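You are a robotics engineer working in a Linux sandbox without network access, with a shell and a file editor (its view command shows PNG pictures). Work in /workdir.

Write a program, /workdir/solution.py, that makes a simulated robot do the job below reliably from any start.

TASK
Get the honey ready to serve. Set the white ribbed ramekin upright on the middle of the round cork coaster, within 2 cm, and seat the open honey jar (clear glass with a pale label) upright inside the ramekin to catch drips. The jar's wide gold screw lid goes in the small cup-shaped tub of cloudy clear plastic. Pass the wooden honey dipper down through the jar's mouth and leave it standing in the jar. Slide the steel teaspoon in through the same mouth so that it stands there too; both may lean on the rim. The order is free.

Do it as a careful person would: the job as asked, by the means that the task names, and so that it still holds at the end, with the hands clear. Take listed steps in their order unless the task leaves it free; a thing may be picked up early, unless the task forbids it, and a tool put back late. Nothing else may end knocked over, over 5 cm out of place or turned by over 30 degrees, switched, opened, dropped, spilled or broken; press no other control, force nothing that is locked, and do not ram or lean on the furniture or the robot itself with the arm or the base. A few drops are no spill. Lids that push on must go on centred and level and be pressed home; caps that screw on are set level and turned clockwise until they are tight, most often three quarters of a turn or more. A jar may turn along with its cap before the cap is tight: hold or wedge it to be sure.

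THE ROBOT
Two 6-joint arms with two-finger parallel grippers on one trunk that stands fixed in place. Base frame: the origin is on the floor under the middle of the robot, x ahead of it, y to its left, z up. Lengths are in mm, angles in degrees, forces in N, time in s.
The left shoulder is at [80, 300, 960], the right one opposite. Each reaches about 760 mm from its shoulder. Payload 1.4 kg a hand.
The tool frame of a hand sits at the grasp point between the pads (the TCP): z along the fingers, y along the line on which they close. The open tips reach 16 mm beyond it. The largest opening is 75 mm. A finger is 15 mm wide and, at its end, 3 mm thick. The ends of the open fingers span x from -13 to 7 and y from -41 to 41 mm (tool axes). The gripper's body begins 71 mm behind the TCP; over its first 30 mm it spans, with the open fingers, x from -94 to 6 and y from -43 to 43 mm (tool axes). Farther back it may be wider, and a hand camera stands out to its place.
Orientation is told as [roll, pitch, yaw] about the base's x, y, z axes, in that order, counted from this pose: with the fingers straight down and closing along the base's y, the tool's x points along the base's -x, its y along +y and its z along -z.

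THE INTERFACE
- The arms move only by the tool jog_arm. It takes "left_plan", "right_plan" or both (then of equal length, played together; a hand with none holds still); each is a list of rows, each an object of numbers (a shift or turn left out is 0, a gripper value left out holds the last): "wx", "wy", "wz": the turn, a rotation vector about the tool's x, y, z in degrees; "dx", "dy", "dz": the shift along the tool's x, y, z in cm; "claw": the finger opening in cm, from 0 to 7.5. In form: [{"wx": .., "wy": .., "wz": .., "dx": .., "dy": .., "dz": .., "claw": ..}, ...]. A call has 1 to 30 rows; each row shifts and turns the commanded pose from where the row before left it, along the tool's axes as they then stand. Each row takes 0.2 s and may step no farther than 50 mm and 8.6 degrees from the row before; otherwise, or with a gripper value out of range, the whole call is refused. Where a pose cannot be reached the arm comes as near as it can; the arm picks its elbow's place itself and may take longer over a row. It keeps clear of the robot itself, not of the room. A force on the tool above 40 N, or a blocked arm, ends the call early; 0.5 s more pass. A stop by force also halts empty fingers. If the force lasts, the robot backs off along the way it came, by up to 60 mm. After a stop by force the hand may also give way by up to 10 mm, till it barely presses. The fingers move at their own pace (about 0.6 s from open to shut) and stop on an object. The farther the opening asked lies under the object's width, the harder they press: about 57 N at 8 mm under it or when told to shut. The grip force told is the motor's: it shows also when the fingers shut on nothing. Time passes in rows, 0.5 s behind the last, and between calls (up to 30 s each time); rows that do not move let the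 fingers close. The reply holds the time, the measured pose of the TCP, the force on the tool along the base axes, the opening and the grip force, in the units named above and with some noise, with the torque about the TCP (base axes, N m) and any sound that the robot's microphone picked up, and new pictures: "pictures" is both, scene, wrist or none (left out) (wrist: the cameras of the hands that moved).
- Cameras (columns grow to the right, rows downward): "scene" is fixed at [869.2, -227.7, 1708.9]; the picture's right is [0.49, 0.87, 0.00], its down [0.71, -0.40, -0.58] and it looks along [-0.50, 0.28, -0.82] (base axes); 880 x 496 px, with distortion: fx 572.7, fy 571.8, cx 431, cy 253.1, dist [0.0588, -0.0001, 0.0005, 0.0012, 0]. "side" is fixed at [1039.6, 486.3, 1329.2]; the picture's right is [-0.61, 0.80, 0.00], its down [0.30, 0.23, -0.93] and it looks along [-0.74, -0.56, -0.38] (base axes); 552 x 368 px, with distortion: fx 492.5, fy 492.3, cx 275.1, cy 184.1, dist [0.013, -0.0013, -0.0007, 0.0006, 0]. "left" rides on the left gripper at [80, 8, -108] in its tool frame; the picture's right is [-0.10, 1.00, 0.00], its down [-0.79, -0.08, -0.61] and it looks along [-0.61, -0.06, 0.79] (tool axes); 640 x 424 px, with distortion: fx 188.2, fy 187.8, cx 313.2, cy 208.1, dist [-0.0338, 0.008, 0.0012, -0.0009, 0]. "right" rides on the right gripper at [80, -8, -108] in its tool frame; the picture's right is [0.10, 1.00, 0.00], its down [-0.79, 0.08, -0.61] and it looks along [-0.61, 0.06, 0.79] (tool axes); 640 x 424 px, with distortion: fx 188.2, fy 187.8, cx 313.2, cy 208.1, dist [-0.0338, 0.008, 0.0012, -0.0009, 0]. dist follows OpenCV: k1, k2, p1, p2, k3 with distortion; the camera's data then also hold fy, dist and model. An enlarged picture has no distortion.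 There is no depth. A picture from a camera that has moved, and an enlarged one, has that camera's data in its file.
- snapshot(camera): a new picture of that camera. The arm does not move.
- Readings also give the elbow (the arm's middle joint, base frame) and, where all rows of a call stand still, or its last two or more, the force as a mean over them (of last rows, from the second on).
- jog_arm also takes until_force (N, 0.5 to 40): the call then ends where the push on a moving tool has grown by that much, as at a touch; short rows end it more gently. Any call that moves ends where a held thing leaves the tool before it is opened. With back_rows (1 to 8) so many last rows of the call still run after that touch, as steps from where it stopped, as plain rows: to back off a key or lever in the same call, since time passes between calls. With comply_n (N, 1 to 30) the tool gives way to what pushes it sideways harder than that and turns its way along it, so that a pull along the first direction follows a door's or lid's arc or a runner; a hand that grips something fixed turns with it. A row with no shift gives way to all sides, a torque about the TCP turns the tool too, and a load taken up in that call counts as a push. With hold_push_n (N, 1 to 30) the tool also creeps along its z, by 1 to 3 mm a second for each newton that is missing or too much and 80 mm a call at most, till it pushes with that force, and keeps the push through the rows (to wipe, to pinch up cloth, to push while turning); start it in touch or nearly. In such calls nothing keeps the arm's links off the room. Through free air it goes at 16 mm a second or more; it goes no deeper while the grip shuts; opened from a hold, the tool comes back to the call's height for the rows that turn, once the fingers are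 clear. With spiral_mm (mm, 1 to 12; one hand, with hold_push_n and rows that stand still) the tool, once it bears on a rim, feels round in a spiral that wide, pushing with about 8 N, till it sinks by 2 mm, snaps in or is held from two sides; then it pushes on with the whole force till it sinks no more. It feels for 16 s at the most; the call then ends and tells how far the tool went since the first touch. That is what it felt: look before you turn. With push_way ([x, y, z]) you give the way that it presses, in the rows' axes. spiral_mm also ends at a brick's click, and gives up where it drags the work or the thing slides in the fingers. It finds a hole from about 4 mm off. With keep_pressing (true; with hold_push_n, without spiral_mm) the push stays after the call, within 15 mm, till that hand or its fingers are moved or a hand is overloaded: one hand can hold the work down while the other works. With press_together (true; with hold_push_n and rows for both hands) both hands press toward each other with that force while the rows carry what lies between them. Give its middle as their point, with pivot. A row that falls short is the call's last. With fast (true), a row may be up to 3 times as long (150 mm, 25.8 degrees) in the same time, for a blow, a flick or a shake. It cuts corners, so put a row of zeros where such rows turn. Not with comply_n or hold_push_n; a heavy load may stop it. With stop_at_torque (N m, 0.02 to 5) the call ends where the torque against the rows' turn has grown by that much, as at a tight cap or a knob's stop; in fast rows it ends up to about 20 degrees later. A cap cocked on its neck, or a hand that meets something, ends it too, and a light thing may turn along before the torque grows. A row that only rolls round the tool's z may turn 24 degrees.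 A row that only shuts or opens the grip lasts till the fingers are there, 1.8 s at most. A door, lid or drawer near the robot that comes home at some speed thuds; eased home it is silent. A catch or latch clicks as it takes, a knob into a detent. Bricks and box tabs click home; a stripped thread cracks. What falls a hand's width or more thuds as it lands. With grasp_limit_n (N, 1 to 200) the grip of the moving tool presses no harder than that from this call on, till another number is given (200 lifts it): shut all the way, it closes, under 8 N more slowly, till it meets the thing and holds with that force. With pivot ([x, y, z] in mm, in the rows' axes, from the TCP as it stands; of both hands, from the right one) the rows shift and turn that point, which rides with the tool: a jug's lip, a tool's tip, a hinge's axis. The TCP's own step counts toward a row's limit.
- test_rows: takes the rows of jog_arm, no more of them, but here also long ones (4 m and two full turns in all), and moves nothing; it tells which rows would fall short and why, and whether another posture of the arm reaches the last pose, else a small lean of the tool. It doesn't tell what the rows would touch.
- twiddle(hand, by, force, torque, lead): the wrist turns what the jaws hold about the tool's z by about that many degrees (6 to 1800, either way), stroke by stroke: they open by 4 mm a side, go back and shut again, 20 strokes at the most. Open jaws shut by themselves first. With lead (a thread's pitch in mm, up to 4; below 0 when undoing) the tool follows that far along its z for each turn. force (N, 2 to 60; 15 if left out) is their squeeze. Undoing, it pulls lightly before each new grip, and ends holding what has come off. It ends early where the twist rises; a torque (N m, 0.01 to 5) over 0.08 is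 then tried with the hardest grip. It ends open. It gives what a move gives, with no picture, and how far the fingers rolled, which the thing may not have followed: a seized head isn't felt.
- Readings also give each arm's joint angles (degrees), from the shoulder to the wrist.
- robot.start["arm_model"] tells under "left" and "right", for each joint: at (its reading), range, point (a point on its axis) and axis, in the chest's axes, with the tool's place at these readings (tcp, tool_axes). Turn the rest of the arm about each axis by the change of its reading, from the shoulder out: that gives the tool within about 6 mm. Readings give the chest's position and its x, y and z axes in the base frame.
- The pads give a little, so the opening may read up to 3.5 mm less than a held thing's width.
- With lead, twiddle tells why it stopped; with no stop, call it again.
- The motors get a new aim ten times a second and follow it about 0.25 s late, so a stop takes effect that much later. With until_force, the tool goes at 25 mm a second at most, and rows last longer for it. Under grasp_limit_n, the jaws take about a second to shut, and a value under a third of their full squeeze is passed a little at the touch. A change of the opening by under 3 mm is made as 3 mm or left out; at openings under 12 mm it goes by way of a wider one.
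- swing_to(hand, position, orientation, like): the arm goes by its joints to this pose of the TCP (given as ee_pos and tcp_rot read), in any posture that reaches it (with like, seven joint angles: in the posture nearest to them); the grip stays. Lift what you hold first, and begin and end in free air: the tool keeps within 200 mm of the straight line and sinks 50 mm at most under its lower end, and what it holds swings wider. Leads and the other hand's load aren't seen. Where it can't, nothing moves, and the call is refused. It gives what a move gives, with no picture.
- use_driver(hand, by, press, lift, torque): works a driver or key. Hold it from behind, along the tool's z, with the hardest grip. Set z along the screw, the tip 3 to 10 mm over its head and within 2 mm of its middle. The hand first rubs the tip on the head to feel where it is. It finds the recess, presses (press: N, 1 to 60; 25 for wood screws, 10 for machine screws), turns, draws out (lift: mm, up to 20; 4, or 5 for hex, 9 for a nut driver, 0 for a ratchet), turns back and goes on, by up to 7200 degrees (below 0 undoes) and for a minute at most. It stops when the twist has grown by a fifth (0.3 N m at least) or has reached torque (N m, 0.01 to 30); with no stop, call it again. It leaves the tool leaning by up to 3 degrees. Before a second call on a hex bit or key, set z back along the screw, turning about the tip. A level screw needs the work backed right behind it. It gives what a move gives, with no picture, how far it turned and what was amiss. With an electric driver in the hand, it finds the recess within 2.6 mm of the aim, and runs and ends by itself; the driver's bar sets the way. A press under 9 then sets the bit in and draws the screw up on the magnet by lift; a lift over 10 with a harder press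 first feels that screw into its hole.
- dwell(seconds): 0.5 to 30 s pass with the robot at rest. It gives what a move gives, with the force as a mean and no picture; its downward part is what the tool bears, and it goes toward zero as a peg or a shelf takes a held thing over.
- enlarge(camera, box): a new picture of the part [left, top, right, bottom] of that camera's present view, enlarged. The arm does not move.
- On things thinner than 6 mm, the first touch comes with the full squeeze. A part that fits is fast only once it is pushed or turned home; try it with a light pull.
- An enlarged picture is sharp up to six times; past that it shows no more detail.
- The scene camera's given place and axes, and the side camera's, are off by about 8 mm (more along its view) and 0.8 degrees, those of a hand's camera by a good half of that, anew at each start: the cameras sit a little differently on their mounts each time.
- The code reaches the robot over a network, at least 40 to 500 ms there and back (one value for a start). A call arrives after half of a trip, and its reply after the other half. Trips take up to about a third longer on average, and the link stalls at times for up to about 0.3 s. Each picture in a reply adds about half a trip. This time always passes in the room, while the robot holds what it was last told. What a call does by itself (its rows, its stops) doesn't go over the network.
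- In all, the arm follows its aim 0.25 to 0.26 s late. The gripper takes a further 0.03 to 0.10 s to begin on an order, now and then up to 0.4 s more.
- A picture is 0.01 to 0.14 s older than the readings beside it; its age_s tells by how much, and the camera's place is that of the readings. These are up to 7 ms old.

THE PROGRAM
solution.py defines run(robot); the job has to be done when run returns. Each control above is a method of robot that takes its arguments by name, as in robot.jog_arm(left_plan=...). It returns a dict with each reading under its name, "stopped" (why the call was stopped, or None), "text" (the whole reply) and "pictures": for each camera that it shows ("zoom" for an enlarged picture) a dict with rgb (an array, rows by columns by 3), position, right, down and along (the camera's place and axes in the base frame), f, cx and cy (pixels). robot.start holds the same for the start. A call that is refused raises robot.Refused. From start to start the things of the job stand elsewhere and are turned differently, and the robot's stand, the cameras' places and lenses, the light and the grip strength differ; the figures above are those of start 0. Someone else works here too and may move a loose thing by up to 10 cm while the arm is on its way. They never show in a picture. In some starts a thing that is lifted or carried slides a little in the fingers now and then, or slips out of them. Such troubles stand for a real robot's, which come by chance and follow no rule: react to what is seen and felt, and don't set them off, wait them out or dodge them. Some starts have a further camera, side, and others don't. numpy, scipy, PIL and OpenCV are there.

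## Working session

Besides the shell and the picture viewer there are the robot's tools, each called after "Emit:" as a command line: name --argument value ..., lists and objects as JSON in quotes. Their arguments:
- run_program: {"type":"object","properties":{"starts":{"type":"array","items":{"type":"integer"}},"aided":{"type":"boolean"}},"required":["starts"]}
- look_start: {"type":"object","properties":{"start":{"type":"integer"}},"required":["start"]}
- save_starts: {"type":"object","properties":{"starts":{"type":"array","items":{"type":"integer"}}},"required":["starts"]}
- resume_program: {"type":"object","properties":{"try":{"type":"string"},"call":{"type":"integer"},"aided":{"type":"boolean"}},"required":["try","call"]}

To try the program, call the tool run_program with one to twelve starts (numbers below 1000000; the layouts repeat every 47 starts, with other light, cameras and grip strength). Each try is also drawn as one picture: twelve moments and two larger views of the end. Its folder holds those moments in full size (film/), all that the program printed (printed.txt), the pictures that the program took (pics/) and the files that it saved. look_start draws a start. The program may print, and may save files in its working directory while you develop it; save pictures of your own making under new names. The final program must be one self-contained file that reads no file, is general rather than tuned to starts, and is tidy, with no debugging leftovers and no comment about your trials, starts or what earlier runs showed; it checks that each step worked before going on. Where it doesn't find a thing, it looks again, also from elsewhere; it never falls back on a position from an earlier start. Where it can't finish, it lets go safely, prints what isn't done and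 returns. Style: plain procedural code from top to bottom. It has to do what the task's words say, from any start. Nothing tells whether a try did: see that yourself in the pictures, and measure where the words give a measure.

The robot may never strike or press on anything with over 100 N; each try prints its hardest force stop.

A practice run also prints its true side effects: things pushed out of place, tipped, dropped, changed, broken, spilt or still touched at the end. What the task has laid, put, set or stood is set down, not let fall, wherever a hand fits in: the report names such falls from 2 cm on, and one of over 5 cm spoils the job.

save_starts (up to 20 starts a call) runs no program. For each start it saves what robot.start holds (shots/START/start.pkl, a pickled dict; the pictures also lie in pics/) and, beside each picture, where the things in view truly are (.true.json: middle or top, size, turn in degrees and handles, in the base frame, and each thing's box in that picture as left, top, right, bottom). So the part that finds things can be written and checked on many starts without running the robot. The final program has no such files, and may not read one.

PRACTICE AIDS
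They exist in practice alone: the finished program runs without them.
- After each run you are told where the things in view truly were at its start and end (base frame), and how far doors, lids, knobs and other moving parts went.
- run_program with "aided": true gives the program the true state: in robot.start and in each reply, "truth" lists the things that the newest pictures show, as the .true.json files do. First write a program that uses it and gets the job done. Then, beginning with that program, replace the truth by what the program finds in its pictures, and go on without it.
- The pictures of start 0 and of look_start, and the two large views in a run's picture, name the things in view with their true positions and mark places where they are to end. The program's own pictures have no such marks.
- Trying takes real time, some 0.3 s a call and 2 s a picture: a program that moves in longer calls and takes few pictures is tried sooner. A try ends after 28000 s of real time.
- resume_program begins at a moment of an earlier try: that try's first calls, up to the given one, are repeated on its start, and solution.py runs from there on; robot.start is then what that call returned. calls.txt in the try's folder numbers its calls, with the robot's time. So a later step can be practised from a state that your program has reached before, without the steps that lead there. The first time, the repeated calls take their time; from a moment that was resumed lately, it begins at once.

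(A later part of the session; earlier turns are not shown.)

```bash
cd /workdir; ls; wc -l src/*.py; cat src/a_geometry.py src/b_shapes.py
```

```text
errfit.py
exp.py
lib.py
mont.py
parts
pics
runs
sfm.py
shots
solution.py
spec.py
spec2.py
src
start0
t.py
t1.py
t2.py
t3.py
t4.py
t5.py
t6.py
tr.py
v
  131 src/a_geometry.py
   70 src/b_shapes.py
  149 src/c_vision.py
   66 src/d_room.py
  123 src/e_motion.py
  122 src/f_seeing.py
   97 src/g_finding.py
  135 src/h_planning.py
  893 total
"""Serve the honey: ramekin on the coaster, jar in the ramekin, lid in the tub, dipper and spoon in the jar.

Lengths are in mm and angles in degrees. A pose is a 4 x 4 matrix in the base frame; most functions also take
stacks of poses. A thing's own z is its axis: up from the foot of a round thing, toward the head of a utensil.
"""
from types import SimpleNamespace

import cv2
import numpy as np
from scipy.optimize import least_squares
from scipy.spatial.transform import Rotation

# ---------------------------------------------------------------- geometry

X, Y, Z = 0, 1, 2
UP = np.array([0.0, 0.0, 1.0])
COUNTER = 900.0
SIDE = {'left': 1, 'right': -1}
UPPER_ARM, FOREARM, WRIST_LINK, ELBOW_BEND = 264.0, 252.3, 73.9, 13.75
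WRIST = np.array([-43.3, 0.0, -166.6])  # in the tool frame
JOINT_LOW = np.array([-148.0, -88, 26, -88, -88, -118])
JOINT_HIGH = np.array([148.0, 118, 175, 88, 88, 118])


def shift(x, y=None, z=None):
    """Pose that shifts by a vector, or by three components."""
    v = np.asarray(x, float) if y is None else np.stack(np.broadcast_arrays(x, y, z), -1)
    pose = np.broadcast_to(np.eye(4), v.shape[:-1] + (4, 4)).copy()
    pose[..., :3, 3] = v
    return pose


def spin(axis, angle):
    """Pose that turns about x, y or z."""
    a = np.radians(angle)
    i, j = (axis + 1) % 3, (axis + 2) % 3
    pose = shift(np.zeros(np.shape(a) + (3,)))
    pose[..., i, i] = pose[..., j, j] = np.cos(a)
    pose[..., j, i], pose[..., i, j] = np.sin(a), -np.sin(a)
    return pose


def twist(v):
    """Pose from a shift (three numbers) and a rotation vector (three more)."""
    v = np.asarray(v, float)
    pose = shift(v[..., :3])
    pose[..., :3, :3] = Rotation.from_rotvec(np.radians(v[..., 3:]).reshape(-1, 3)).as_matrix().reshape(pose[..., :3, :3].shape)
    return pose


def untwist(pose):
    """The six numbers that twist() turns into this pose."""
    turn = Rotation.from_matrix(pose[..., :3, :3].reshape(-1, 3, 3)).as_rotvec(degrees=True)
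    return np.concatenate([pose[..., :3, 3], turn.reshape(pose.shape[:-2] + (3,))], -1)


def inverse(pose):
    out = pose.copy()
    out[..., :3, :3] = np.swapaxes(pose[..., :3, :3], -1, -2)
    out[..., :3, 3] = -np.einsum('...ji,...j->...i', pose[..., :3, :3], pose[..., :3, 3])
    return out


def apply(pose, points):
    """Points (n x 3) carried by a pose."""
    return points @ np.swapaxes(pose[..., :3, :3], -1, -2) + pose[..., None, :3, 3]


def length(v):
    return np.linalg.norm(v, axis=-1)


def shoulder(hand):
    return np.array([60.0, 300.0 * SIDE[hand], 960.0])


def links(hand, q):
    """Poses of shoulder, elbow, forearm end, wrist and tool for the joint angles q."""
    q = np.moveaxis(np.asarray(q, float), -1, 0)
    base = shift(shoulder(hand)) @ spin(Z, q[0]) @ shift(20, 0, 0)
    elbow = base @ spin(Y, q[1]) @ shift(0, 0, UPPER_ARM)
    fore = elbow @ spin(Y, q[2] - ELBOW_BEND) @ shift(0, 0, FOREARM)
    wrist = fore @ spin(Y, q[3] + ELBOW_BEND) @ shift(0, 0, WRIST_LINK)
    return base, elbow, fore, wrist, wrist @ spin(X, -q[4]) @ spin(Z, q[5]) @ shift(-WRIST)


def tool_pose(hand, q):
    return links(hand, q)[-1]


def joint_angles(hand, pose):
    """Base yaw, shoulder, elbow, wrist pitch, wrist yaw and roll for a tool pose (too far: a straight elbow)."""
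    x, z = pose[..., :3, X], pose[..., :3, Z]
    w = pose[..., :3, 3] + pose[..., :3, :3] @ WRIST - shoulder(hand)
    yaw = np.arctan2(w[..., 1], w[..., 0])
    c, s = np.cos(yaw), np.sin(yaw)
    sway = np.arcsin(np.clip(z[..., 1] * c - z[..., 0] * s, -1, 1))
    pitch = np.arctan2(z[..., 0] * c + z[..., 1] * s, z[..., 2]) % (2 * np.pi)
    out = length(w[..., :2]) - 20 - WRIST_LINK * np.sin(pitch)
    up = w[..., 2] - WRIST_LINK * np.cos(pitch)
    cosine = (out ** 2 + up ** 2 - UPPER_ARM ** 2 - FOREARM ** 2) / (2 * UPPER_ARM * FOREARM)
    bend = np.arccos(np.clip(cosine, -1, 1))
    lean = np.arctan2(out, up) - np.arctan2(FOREARM * np.sin(bend), UPPER_ARM + FOREARM * np.cos(bend))
    level_x = np.stack([np.cos(pitch) * c, np.cos(pitch) * s, -np.sin(pitch)], -1)
    roll = np.arctan2((x * np.cross(z, level_x)).sum(-1), (x * level_x).sum(-1))
    q = np.degrees(np.stack([yaw, lean, bend, pitch - lean - bend, sway, roll], -1))
    return q + [0, 0, ELBOW_BEND, -ELBOW_BEND, 0, 0]


def joint_room(q):
    """Degrees left to the nearest joint limit; negative where the pose is out of reach."""
    return np.minimum(q - JOINT_LOW, JOINT_HIGH - q).min(-1)


def read_pose(reply, hand):
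    pose = shift(reply[hand + '_ee_pos'])
    pose[:3, :3] = Rotation.from_euler('xyz', reply[hand + '_tcp_rot'], degrees=True).as_matrix()
    return pose @ spin(Y, 180)


def hand_pose(yaw, tilt):
    """Orientation of a hand whose fingers lean from straight down toward the heading yaw, camera below."""
    return spin(Z, yaw) @ spin(Y, 180 - np.asarray(tilt))


def heading(v):
    return np.degrees(np.arctan2(v[..., 1], v[..., 0]))


def angle_between(a, b):
    return np.degrees(np.arctan2(length(np.cross(a, b)), (a * b).sum(-1)))


# ---------------------------------------------------------------- what the things look like

# Round things: walls as (radius, height), and edges that run round as (radius, height, the part that shows).
NEAR, FAR, BOTH = (-90, 90), (90, 270), (-180, 180)
WALLS = {
    'coaster': [(50, 0), (50, 6)],
    'lid': [(30, 1), (30, 12)],
    'ramekin': [(43, 4), (43, 34), (44.7, 38), (44.7, 43)],
    'jar': [(35, 6), (35, 62), (34, 66), (28.5, 78), (26.7, 84), (26.7, 95)],
    'tub': [(32.8, 3), (37.4, 70)],
    'dipper': [(3.5, -70), (4.5, -63), (4, -30), (3.5, 20), (4.1, 27), (7.6, 34), (10.6, 40), (12, 50), (10.7, 60),
               (7.5, 66), (5.8, 70)],
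    'spoon': [(2.9, -70), (4.2, -66), (4, -55), (3.2, -30), (1.9, 0), (1.8, 20), (3.2, 25), (9.5, 30), (13, 37),
              (14.7, 46), (13.1, 55), (9.7, 63), (6.2, 68), (3, 70)],
}
RINGS = {
    'coaster': [(50, 0.3, NEAR), (50, 6, FAR)],
    'lid': [(30, 0.5, NEAR), (29.2, 13.3, FAR), (23.5, 13.5, BOTH)],
    'ramekin': [(42, 1.5, NEAR), (39.2, 45, NEAR), (43.3, 44.8, FAR), (38.3, 44.5, FAR)],
    'jar': [(34.2, 2.5, NEAR), (25, 95.5, BOTH), (27.5, 81.5, NEAR), (26.5, 90, NEAR), (35, 56.5, NEAR)],
    'tub': [(32.5, 0.5, NEAR), (37.6, 71, BOTH), (37.7, 56.5, BOTH)],
}
SPOON_ARCH = [4.2, 4.4, 5.3, 1.3, -4.7, -7.4, -5.8, -4.2, -3, -2.5, -3, -3.7, -4.2, -4.2]  # x at the points of WALLS
UTENSILS = ('dipper', 'spoon')
LOOK = {'coaster': 'warm', 'lid': 'warm', 'ramekin': 'pale', 'jar': 'pale', 'tub': 'pale', 'dipper': 'warm', 'spoon': 'steel'}
HEIGHT = {'coaster': 6, 'lid': 14, 'ramekin': 46, 'jar': 96, 'tub': 72, 'dipper': 0, 'spoon': 0}
RADIUS = {name: max(r for r, _ in wall) for name, wall in WALLS.items()}
FLOOR = {'coaster': 6, 'ramekin': 8, 'jar': 4, 'tub': 4}  # where a thing inside or on top comes to rest
LYING = {'dipper': shift(0, 0, 8.3) @ spin(Y, 86.7), 'spoon': shift(0, 0, 7) @ spin(Y, 90)}


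def on_counter(name, x, y, yaw=0.0):
    """Pose of a thing at rest on the counter."""
    return shift(x, y, COUNTER) @ spin(Z, yaw) @ LYING.get(name, np.eye(4))


def middle(name, pose):
    return pose[..., :3, 3] + pose[..., :3, Z] * HEIGHT[name] / 2


def outline(name, distance):
    """Points on a thing's visible edges and their directions, for an eye that far out along the thing's x."""
    radius, height = np.array(WALLS[name], float).T
    z = np.arange(height[0] + 1.5, height[-1], 3.5)
    points, ways = [], []
    for side in (-1, 1):
        line = []
        for at in (z, z + 0.5):
            r = np.interp(at, height, radius)
            x = np.interp(at, height, SPOON_ARCH) if name == 'spoon' else r * np.minimum(r / distance, 0.9)
            line.append(np.stack([x, side * (r if name == 'spoon' else np.sqrt(r * r - x * x)), at], -1))
        points.append(line[0])
        ways.append(2 * (line[1] - line[0]))
    for r, at, (first, last) in RINGS.get(name, []):
        a = np.radians(np.arange(first + 5, last, 10))
        points.append(np.stack([r * np.cos(a), r * np.sin(a), at + 0 * a], -1))
        ways.append(np.stack([-np.sin(a), np.cos(a), 0 * a], -1))
    return np.concatenate(points), np.concatenate(ways)


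def finger_outline():
    """Points and directions along the open fingers' edges as the hand's own camera sees them."""
    edge = np.array([(-19, 37.5, -0.3), (-15, 37.5, 5), (-4.5, 37.5, 15.7), (6, 37.5, 15.9), (6, 40, 16), (6, 45.2, -11.5), (6, 51.4, -27)])
    along = np.array([0, 3, 10, 17, 20, 30, 35])
    line = np.stack([np.interp(np.arange(36), along, column) for column in edge.T], -1)
    line = np.stack([line, line * [1, -1, 1]])
    ways = (line[:, 1:] - line[:, :-1]).reshape(-1, 3)
    return (line[:, 1:] + line[:, :-1]).reshape(-1, 3) / 2, ways / length(ways)[:, None]
```

```bash
cd /workdir; cat src/c_vision.py src/d_room.py
```

```text
# ---------------------------------------------------------------- matching shapes to pictures

RANDOM = np.random.default_rng(0)


def edge_field(grey):
    """Edge direction (as a doubled angle) times its strength relative to the surroundings."""
    grey = cv2.GaussianBlur(grey, (0, 0), 1.0)
    gx, gy = cv2.Sobel(grey, cv2.CV_32F, 1, 0), cv2.Sobel(grey, cv2.CV_32F, 0, 1)
    energy = gx * gx + gy * gy + 1e-3
    noise = np.quantile(energy[::3, ::3], 0.3) + 0.3
    weight = 1 / np.sqrt(energy * (cv2.GaussianBlur(energy, (0, 0), 5) + 8 * noise))
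    return np.dstack([(gx * gx - gy * gy) * weight, 2 * gx * gy * weight]).astype(np.float32)


def make_view(picture, pose, target):
    """An undistorted picture of the target point from this camera pose, with maps (0 to 1) of what it shows."""
    scale = picture['f'] / length(target - pose[:3, 3])  # pixels for a millimetre
    rgb = picture['rgb'].astype(np.float32)
    some = rgb[::4, ::4].reshape(-1, 3)
    white = np.median(some[some.sum(1) >= np.quantile(some.sum(1), 0.75)], axis=0)
    tint = cv2.GaussianBlur(rgb / (white + 1), (0, 0), 1.0)
    red, green, blue = cv2.split(tint)
    warm = np.clip(np.minimum(red - blue, 3 * (red - green) + 0.15) / (red + 0.15) / 0.2, 0, 1)
    pale = np.clip(1.3 - np.ptp(tint, axis=2) / (tint.max(2) + 0.15) / 0.17, 0, 1)
    wide, narrow = (np.ones((2 * int(mm * scale + 0.5) + 1,) * 2, np.uint8) for mm in (16, 1.5))
    odd = np.maximum(cv2.morphologyEx(np.minimum(green, 1), cv2.MORPH_BLACKHAT, wide) - 0.05,
                     cv2.morphologyEx(green, cv2.MORPH_GRADIENT, narrow))
    lens = np.array([[picture['f'], 0, picture['cx']], [0, picture['f'], picture['cy']], [0, 0, 1]])
    return {'pose': pose, 'lens': lens, 'scale': scale, 'rgb': rgb, 'edges': {}, 'warm': warm, 'pale': pale,
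            'steel': np.clip((odd - 0.06) / 0.1, 0, 1) * np.minimum(2 * pale, 1),
            'bare': np.clip((green - 0.5) / 0.2, 0, 1) * pale, 'clear': np.ones_like(green)}


def pixels(view, poses, points):
    """Where points, given in the frames of these poses, lie in the picture."""
    camera = (view['lens'] @ (inverse(view['pose']) @ poses)[..., :3, :]).astype(np.float32)
    p = camera[..., :3] @ np.asarray(points, np.float32).T + camera[..., 3:]
    depth = np.maximum(p[..., 2, :], 1)
    return p[..., 0, :] / depth, p[..., 1, :] / depth


def sample(image, u, v):
    rows = (-1, max(u.shape))
    return cv2.remap(image, u.reshape(rows), v.reshape(rows), cv2.INTER_LINEAR).reshape(u.shape + image.shape[2:])


def share(view, kind, poses, points):
    """Mean of one of the view's maps over these points."""
    return sample(view[kind], *pixels(view, poses, points)).mean(-1)


def edges(view, warm, blur):
    """The view's edge field, for warm or for pale things, blurred by that many millimetres."""
    key = (warm, round(2 * blur * view['scale']) / 2)
    if key not in view['edges']:
        if key[1] == 0:
            view['edges'][key] = edge_field(view['rgb'][..., 2] + 0 if warm else view['rgb'].mean(2))
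        else:
            view['edges'][key] = cv2.GaussianBlur(edges(view, warm, 0), (0, 0), key[1])
    return view['edges'][key]


def edge_match(view, poses, points, ways, field):
    """Mean strength of the picture's edges along the given ones, and the weight of each point in it."""
    u, v = pixels(view, poses, points)
    du, dv = pixels(view, poses, points + ways)
    du, dv = du - u, dv - v
    found = sample(field, u, v)
    along = (found[..., 0] * (dv * dv - du * du) - found[..., 1] * 2 * du * dv) / (du * du + dv * dv + 1e-6)
    seen = sample(view['clear'], u, v)
    weight = seen / np.maximum(seen.sum(-1, keepdims=True), 0.6 * len(points))
    return (np.tanh(1.5 * along) * weight).sum(-1), weight


def match(view, name, poses, blur=0.5):
    """How well the picture shows the thing at each of the poses (0 to 1); blur makes near misses count."""
    eye = np.einsum('...ji,...j->...i', poses[..., :3, :3], view['pose'][:3, 3] - poses[..., :3, 3])
    if name != 'spoon':
        poses = poses @ spin(Z, heading(eye))
    points, ways = outline(name, np.mean(length(eye[..., :2])))
    score, weight = edge_match(view, poses, points, ways, edges(view, LOOK[name] == 'warm', blur))
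    centre = np.array([0, 0, HEIGHT[name] / 2])
    inside = sample(view[LOOK[name]], *pixels(view, poses, (points - centre) * [1, 0.55, 0.93] + centre))
    return score * (inside * weight).sum(-1) / (weight.sum(-1) + 1e-6)


def suits(view, name, poses):
    """From 0 to 1: a lying utensil stands out from bare counter all round it; the counter shows through the tub."""
    if name == 'tub':
        return share(view, 'bare', poses, [[x, y, z] for x in (-20, 20) for y in (-20, 20) for z in (5, 35)])
    if name not in UTENSILS:
        return 1
    beside = [[3, side * y, z] for y, z in ((14, -62), (14, -48), (14, -25), (14, 0), (25, 46)) for side in (-1, 1)]
    beside += [[3, 0, -82], [-3, 0, 83]]
    around = share(view, 'bare', poses, beside) * (1 - 0.7 * share(view, LOOK[name], poses, beside))
    handle = share(view, LOOK[name], poses, [[3, 0, -64], [3, 0, -48], [1, 0, -30], [-2, 0, -12], [-4, 0, 8]])
    head = np.minimum(*(share(view, LOOK[name], poses, [[-2, y, z] for z in (41, 48, 55)]) for y in (-7, 7)))
    return np.minimum(around / 0.8, 1) * handle * np.minimum(head / 0.8, 1)


def climb(score, spread, rounds=8):
    """The numbers, of about the sizes in spread, that score best; sought by sampling ever closer round the best."""
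    best, shape = np.zeros(len(spread)), np.eye(len(spread))
    for blur in np.geomspace(2.0, 0.5, rounds):
        tries = best + RANDOM.standard_normal((160, len(spread))) @ shape.T
        top = tries[np.argsort(-score(tries * spread, blur))[:16]]
        steps = top - (best + top.mean(0)) / 2
        shape = np.linalg.cholesky(0.8 * steps.T @ steps / len(top) + 0.2 * shape @ shape.T)
        best = top[:8].mean(0)
    return best * spread


def refine(views, name, pose, spread, rounds=8, loyalty=0.0):
    """The pose near this one (spread: mm and degrees along the base axes) that fits the views best, and its score."""
    centre, spread = middle(name, pose), np.array(spread) + 1e-6

    def moved(v):
        return shift(centre) @ twist(v) @ shift(-centre) @ pose

    def score(v, blur):
        return sum(match(view, name, moved(v), blur) for view in views) - loyalty * length(v / spread) ** 2

    best = moved(climb(score, spread, rounds))
    return best, max(match(view, name, best) for view in views)


def likely_places(view, name, low, high, count, rise=0.0):
    """The best distinct (pose, score) for a thing at rest between two corners, that high above the counter."""
    x, y = (a.ravel() for a in np.meshgrid(np.arange(low[0], high[0], 4.0), np.arange(low[1], high[1], 4.0)))
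    poses = shift(UP * rise) @ on_counter(name, x, y)
    if name in UTENSILS:
        around = [[0, 20 * np.cos(a), 20 * np.sin(a)] for a in np.arange(8) * np.pi / 4]
        thin = share(view, LOOK[name], poses, [[-3, 0, 0]]) * share(view, 'bare', poses, around)
        keep = np.argsort(-thin)[:np.clip(len(x) // 10, 100, 1000)]
        poses = on_counter(name, x[keep], y[keep], np.arange(0, 360, 4.0)[:, None])
        fit = np.concatenate([suits(view, name, part) for part in np.array_split(poses, 15)])
        poses = poses.reshape(-1, 4, 4)[np.argsort(-fit.ravel())[:3000]]
    parts = np.array_split(poses, len(poses) // 3000 + 1)
    score = np.concatenate([match(view, name, part, 1.8) * suits(view, name, part) for part in parts])
    places = []
    for _ in range(count):
        pose = poses[score.argmax()]
        score[(length(poses[:, :3, 3] - pose[:3, 3]) < 25) & (poses[:, :3, Z] @ pose[:3, Z] > 0.9)] = -1
        pose, fit = refine([view], name, pose, [2, 2, 0, 0, 0, 2 * (name in UTENSILS)], 6)
        places.append((pose, fit * suits(view, name, pose)))
    return sorted(places, key=lambda place: -place[1])


# ---------------------------------------------------------------- keeping clear

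# A hand is a set of balls (x, y, z, radius) in the tool frame; a thing is a set of cylinders (radius, from, to).
FINGER = np.array([(2, 1.5, 12, 4), (-5, 1.5, 12, 4), (1, 2.5, 2, 5), (-12, 2.5, 2, 5), (0, 4, -11, 6), (-20, 4, -11, 6),
                   (-2, 7, -26, 8), (-30, 7, -26, 8), (-5, 10, -42, 11), (-42, 8, -42, 10), (-6, 12, -58, 12), (-62, 10, -60, 11)])
BODY = np.array([(x, y, -82, 17) for x in (-10, -44, -78) for y in (-28, 0, 28)]
                + [(-44, 0, -115, 31), (-44, 0, -150, 31), (-44, 0, -185, 38), (15, 0, -115, 14), (50, 0, -118, 14),
                   (91, -8, -124, 19), (91, 8, -124, 19)], float)
SOLIDS = {name: [(RADIUS[name], 0, HEIGHT[name])] for name in HEIGHT}
SOLIDS.update(jar=[(35, 0, 72), (28, 72, 96)], dipper=[(4.5, -70, 30), (12, 30, 70)], spoon=[(6, -70, 25), (13, 25, 70)])


def hand_balls(opening):
    finger = FINGER + [0, opening / 2, 0, 0]
    return np.concatenate([finger, finger * [1, -1, 1, 1], BODY])


def thing_balls(name, pose):
    """Balls along a thing's surface."""
    if name in UTENSILS:
        balls = np.array([(0, 0, z, 4 if z < 30 else 10) for z in range(-66, 61, 14)], float)
    else:
        balls = np.array([(r * np.cos(a), r * np.sin(a), z, 0) for r, low, high in SOLIDS[name]
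                          for z in np.linspace(low, high, 2 + (high - low) // 40) for a in np.arange(12) * np.pi / 6])
    return np.concatenate([apply(pose, balls[:, :3]), balls[:, 3:]], 1)


def clearance(job, poses, balls, skip=()):
    """Least gap between balls carried by each pose and the things, or the counter, other than those to skip."""
    points = apply(poses.astype(np.float32), balls[:, :3].astype(np.float32))
    gap = np.full(points.shape[:-1], 200.0) if 'counter' in skip else points[..., 2] - COUNTER
    for name, pose in job.places.items():
        if name not in skip:
            p = apply(inverse(pose).astype(np.float32), points.reshape(-1, 3)).reshape(points.shape)
            out = np.hypot(p[..., 0], p[..., 1])
            for r, low, high in SOLIDS[name]:
                a, b = out - r, np.abs(p[..., 2] - (low + high) / 2) - (high - low) / 2
                gap = np.minimum(gap, np.hypot(np.maximum(a, 0), np.maximum(b, 0)) + np.minimum(np.maximum(a, b), 0))
    return (gap - balls[:, 3]).min(-1)


def route(job, hand, start, goal):
    """Waypoints (joint angles) between two postures: up and inward as far as it takes to stay clear."""
    balls, skip = hand_balls(job.reply[hand + '_width']), ()
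    if job.held:
        balls, skip = np.concatenate([balls, thing_balls(job.held, job.in_hand)]), (job.held,)

    def detours(q):
        pose = tool_pose(hand, q)
        inward = (shoulder(hand) - pose[:3, 3]) * [1, 1, 0]
        steps = [inward / length(inward) * a + UP * b for a in (0, 35, 80, 150) for b in (0, 30, 60, 100, 150)]
        options = joint_angles(hand, shift(steps) @ pose)
        return np.concatenate([[q], options[1:][joint_room(options[1:]) > 2]])

    def cost(a, b, count):
        poses = tool_pose(hand, np.linspace(*np.broadcast_arrays(a, b), count))
        steps = length(np.diff(poses[..., :3, 3], axis=0))
        gap = clearance(job, poses, balls, skip)[1:]
        return (steps * (1 + np.maximum(40 - gap, 0) ** 2 / 100 + 200 * (gap < 3))).sum(0)

    first, last = detours(start), detours(goal)
    total = cost(start, first, 10)[:, None] + cost(first[:, None], last, 22) + cost(last, goal, 10)
    i, j = np.unravel_index(total.argmin(), total.shape)
    return [first[i]] * int(i > 0) + [last[j]] * int(j > 0) + [goal]
```

```bash
cd /workdir; cat src/e_motion.py src/f_seeing.py
```

```text
# ---------------------------------------------------------------- moving the arms

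FRICTION = np.array([0.12, 0.55, 0.1, 0.2, 0.2, 0.2])  # how far each joint trails its command
PARKED = {hand: np.array([20.0 * side, -50, 125, 45, 0, 0]) for hand, side in SIDE.items()}


class Mishap(Exception):
    """A step did not go as planned."""


def posture(job, hand):
    """The arm's true joint angles, as far as they are known."""
    return joint_angles(hand, read_pose(job.reply, hand)) + job.joint_error[hand]


def tool(job, hand):
    return tool_pose(hand, posture(job, hand))


def restart_command(job, hand):
    """Takes the arm's command to lie where the arm is."""
    pose = read_pose(job.reply, hand)
    job.arm[hand] = SimpleNamespace(command=pose, aim=joint_angles(hand, pose), lead=np.zeros(6), trim=np.zeros(3))


def jog(job, hand, rows, **options):
    job.reply = job.robot.jog_arm(**{hand + '_plan': rows}, **options)
    trouble = job.reply['stopped'] or ('out of reach' if 'out of reach' in job.reply['text'] else None)
    if trouble:
        restart_command(job, hand)
        raise Mishap(f'the {hand} arm stopped: {trouble}')


def drive(job, hand, path):
    """Plays a path of true joint angles, leading each joint by its friction."""
    arm = job.arm[hand]
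    poses = [arm.command]
    for q in path - job.joint_error[hand]:
        arm.lead = np.clip(arm.lead + 3 * (q - arm.aim), -FRICTION, FRICTION)
        arm.aim = q
        poses.append(tool_pose(hand, q + arm.lead))
    poses = np.array(poses)
    arm.command = poses[-1]
    steps = untwist(inverse(poses[:-1]) @ poses[1:]) / [10, 10, 10, 1, 1, 1]
    rows = [dict(zip(('dx', 'dy', 'dz', 'wx', 'wy', 'wz'), map(float, step))) for step in steps]
    for i in range(0, len(rows), 30):
        jog(job, hand, rows[i:i + 30])


def row_count(poses, step):
    """Rows that a finely sampled path needs at that many millimetres a row."""
    moves = untwist(inverse(poses[:-1]) @ poses[1:])
    return int(len(moves) * max(length(moves[:, :3]).max() / step, length(moves[:, 3:]).max() / (step / 5))) + 1


def swing(job, hand, goal):
    """Goes to a posture by a route that is clear of the things."""
    path = [job.arm[hand].aim + job.joint_error[hand]]
    for q in route(job, hand, path[0], goal):
        count = row_count(tool_pose(hand, np.linspace(path[-1], q, 20)), 20 if job.held else 30)
        path += [*np.linspace(path[-1], q, count + 1)[1:], q]
    drive(job, hand, np.array(path[1:]))


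def glide(job, hand, goal, step=10):
    """Goes straight toward a tool pose, once."""
    arm = job.arm[hand]
    start = tool_pose(hand, arm.aim + job.joint_error[hand])
    move = untwist(inverse(start) @ shift(arm.trim) @ goal)
    count = row_count(twist(np.linspace(0, move, 3)), step)
    path = joint_angles(hand, start @ twist(np.linspace(0, move, count + 1)[1:]))
    if joint_room(path).min() < -2:
        raise Mishap(f'the {hand} arm cannot reach there')
    drive(job, hand, path)


def shortfall(job, hand, goal, point):
    """How far a point of the tool frame still is from where the goal pose puts it."""
    return (goal - tool(job, hand))[:3] @ [*point, 1]


def settle(job, hand, goal, within=1.5, point=(0, 0, 0), tries=5):
    """Goes straight to a tool pose and trims the command till the point has arrived."""
    glide(job, hand, goal)
    for _ in range(tries):
        miss = shortfall(job, hand, goal, point)
        if length(miss * [1, 1, 0.7]) < within:
            return
        job.arm[hand].trim += np.clip(0.7 * miss, -6, 6)
        glide(job, hand, goal)


def travel(job, hand, goal, within=4.0, point=(0, 0, 0)):
    swing(job, hand, joint_angles(hand, shift(job.arm[hand].trim) @ goal))
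    settle(job, hand, goal, within, point)


def touch_down(job, hand, goal, height, point=(0, 0, 0), way=UP):
    """Comes down to a tool pose from that height, till something bears the hand. Returns the height there."""
    arm = job.arm[hand]
    free = shortfall(job, hand, shift(way * height) @ goal, point)[2]
    while height > -14:
        height -= np.clip(height - 6, 3, 8)
        aim = shift(way * height) @ goal
        glide(job, hand, aim, 6)
        miss = shortfall(job, hand, aim, point)
        if miss[2] - free < -5:
            break
        free += 0.2 * (miss[2] - free)
        arm.trim[:2] += np.clip(0.5 * miss[:2], -2, 2)
    return height - miss[2]


def set_fingers(job, hand, opening, force=200):
    jog(job, hand, [{'claw': opening / 10}, {'dx': 0.0}], grasp_limit_n=force)
    return job.reply[hand + '_width']


def park(job, hand):
    job.arm[hand].trim[:] = 0
    swing(job, hand, PARKED[hand])


# ---------------------------------------------------------------- cameras and their calibration

FINGERTIPS = np.array([0.0, 0.0, 10.0])


def stated_pose(picture):
    pose = shift(picture['position'])
    pose[:3, :3] = Rotation.from_matrix(np.array([picture['right'], picture['down'], picture['along']]).T).as_matrix()
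    return pose


def camera_pose(job, camera, q=None):
    """Where a camera truly is, as far as that is known; a hand's camera for the joint readings q."""
    error = twist(job.camera_error[camera])
    if camera not in SIDE:
        return job.mount[camera] @ error
    q = posture(job, camera) if q is None else q + job.joint_error[camera]
    return tool_pose(camera, q) @ shift(FINGERTIPS) @ error @ shift(-FINGERTIPS) @ job.mount[camera]


def take_view(job, camera, points, box=None):
    """An enlarged picture round these points, with the arms masked out; None if they are out of the camera's view."""
    whole = job.robot.start['pictures'][camera]
    size = np.array(whole['rgb'].shape[1::-1])
    if box is None:
        lens = np.array([[whole['f'], 0, whole['cx']], [0, whole['f'], whole['cy']], [0, 0, 1]])
        corners = np.clip(np.transpose(pixels({'lens': lens, 'pose': camera_pose(job, camera)}, np.eye(4), points)), 0, size)
        if np.ptp(corners, axis=0).min() < 12:
            return None
        half = np.maximum(np.ptp(corners, axis=0), size / 6) / 2
        centre = np.clip((corners.min(0) + corners.max(0)) / 2, half, size - half)
        box = [*(centre - half), *(centre + half)]
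    picture = job.robot.enlarge(camera=camera, box=[int(v) for v in box])['pictures']['zoom']
    q = joint_angles(camera, stated_pose(picture) @ inverse(job.mount[camera])) if camera in SIDE else None
    view = make_view(picture, camera_pose(job, camera, q), np.mean(points, axis=0))
    view.update(camera=camera, q=q)
    for hand in SIDE:
        *joints, pose = links(hand, posture(job, hand))
        balls = hand_balls(job.reply[hand + '_width'])
        hide(view, apply(pose, balls[:, :3]), balls[:, 3], np.mean(points, axis=0))
        if hand != camera:
            for a, b in zip(joints, joints[1:]):
                hide(view, np.linspace(a[:3, 3], b[:3, 3], 9), np.full(9, 42), np.mean(points, axis=0))
    return view


def hide(view, centres, radii, target):
    """Leaves out of the matching what lies behind these balls."""
    depth = (centres - view['pose'][:3, 3]) @ view['pose'][:3, Z]
    for u, v, z, r in zip(*pixels(view, np.eye(4), centres), depth, radii):
        if 2 * r < z < length(target - view['pose'][:3, 3]) + 30:
            cv2.circle(view['clear'], (int(u), int(v)), int(r * view['lens'][0, 0] / z), 0.0, -1)


def surroundings(name, pose, margin):
    """Points that span a thing and a margin round it."""
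    points = thing_balls(name, pose)[:, :3]
    return np.concatenate([points + margin * step for step in np.concatenate([np.eye(3), -np.eye(3)]) * [1, 1, 0.5]])


def note_sighting(job, view, name, pose):
    """Keeps where a camera saw a thing at rest, for the calibration."""
    if name not in job.mark:
        job.mark[name] = len(job.marks)
        job.marks.append(middle(name, pose))
    pose = refine([view], name, pose, [2, 2, 2, 0, 0, 0])[0]
    seen = inverse(view['pose'])[:3] @ [*middle(name, pose), 1]
    job.sightings.append((view['camera'], view['q'], job.mark[name], seen))


def calibrate(job):
    """Fits the joints' and cameras' errors and the things' places to all sightings; the latest count the most."""
    cameras = list(job.mount)
    sizes = [[0.4, 0.4, 1.0, 0.5, 0.5, 0.5] if camera in SIDE else [8, 8, 14, 0.8, 0.8, 0.8] for camera in cameras]
    usual = [[*job.finger_shift[camera], 0, 0, 0] if camera in SIDE else [0] * 6 for camera in cameras]
    marks = np.array(job.marks)
    groups = []
    for camera in cameras:
        mine = [sighting[1:] for sighting in job.sightings if sighting[0] == camera]
        if mine:
            q, index, seen = (np.array(column) for column in zip(*mine))
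            elsewhere = np.minimum(length(q - q[-1]) / 20, 1.5) if camera in SIDE else 0
            groups.append((camera, q, index, seen, 0.6 + elsewhere + 0.001 * length(seen)))

    def misfit(v):
        job.joint_error = dict(zip(SIDE, v[:12].reshape(2, 6)))
        errors = v[12:12 + 6 * len(cameras)].reshape(-1, 6)
        job.camera_error = dict(zip(cameras, errors))
        marks[:, :2] = v[12 + 6 * len(cameras):].reshape(-1, 2)
        out = [v[:12] / 2.0, ((errors - usual) / sizes).ravel()]
        for camera, q, index, seen, size in groups:
            miss = apply(inverse(camera_pose(job, camera, q)), marks[index, None])[:, 0] - seen
            ray = seen / length(seen)[:, None]
            along = (miss * ray).sum(1, keepdims=True)
            miss = (miss - along * ray) / size[:, None] + ray * along / (0.04 * length(seen)[:, None])
            excess = (miss ** 2).sum(1, keepdims=True) / 4 + 1e-9
            out.append((miss * np.sqrt(np.log1p(excess) / excess)).ravel())  # a false sighting counts for little
        return np.concatenate(out)

    start = np.concatenate([*job.joint_error.values(), *job.camera_error.values(), marks[:, :2].ravel()])
    misfit(least_squares(misfit, start, x_scale='jac', ftol=1e-4, max_nfev=40).x)
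    job.marks = list(marks)
    for name, index in job.mark.items():
        job.places[name] = shift((marks[index] - middle(name, job.places[name])) * [1, 1, 0]) @ job.places[name]


def measure_fingers(job, hand, views):
    """Finds how the hand's camera sits from where its open fingers show in several pictures."""
    lens = views[0]['lens']
    brightest = {'rgb': np.max([view['rgb'] for view in views], axis=0), 'f': lens[0, 0], 'cx': lens[0, 2], 'cy': lens[1, 2]}
    view, (points, ways) = make_view(brightest, job.mount[hand], FINGERTIPS), finger_outline()

    def score(offsets, blur):
        return edge_match(view, shift(offsets), points, ways, edges(view, False, 0.7 * blur))[0]

    grid = np.stack(np.meshgrid(*[np.arange(-16, 17, 2.0)] * 3), -1).reshape(-1, 3)
    rough = grid[score(grid, 2).argmax()]
    offset = rough + climb(lambda v, blur: score(rough + v, blur), np.full(3, 2.0), 10)
    if score(offset, 0.5) > 0.7:
        job.finger_shift[hand] = -offset
```

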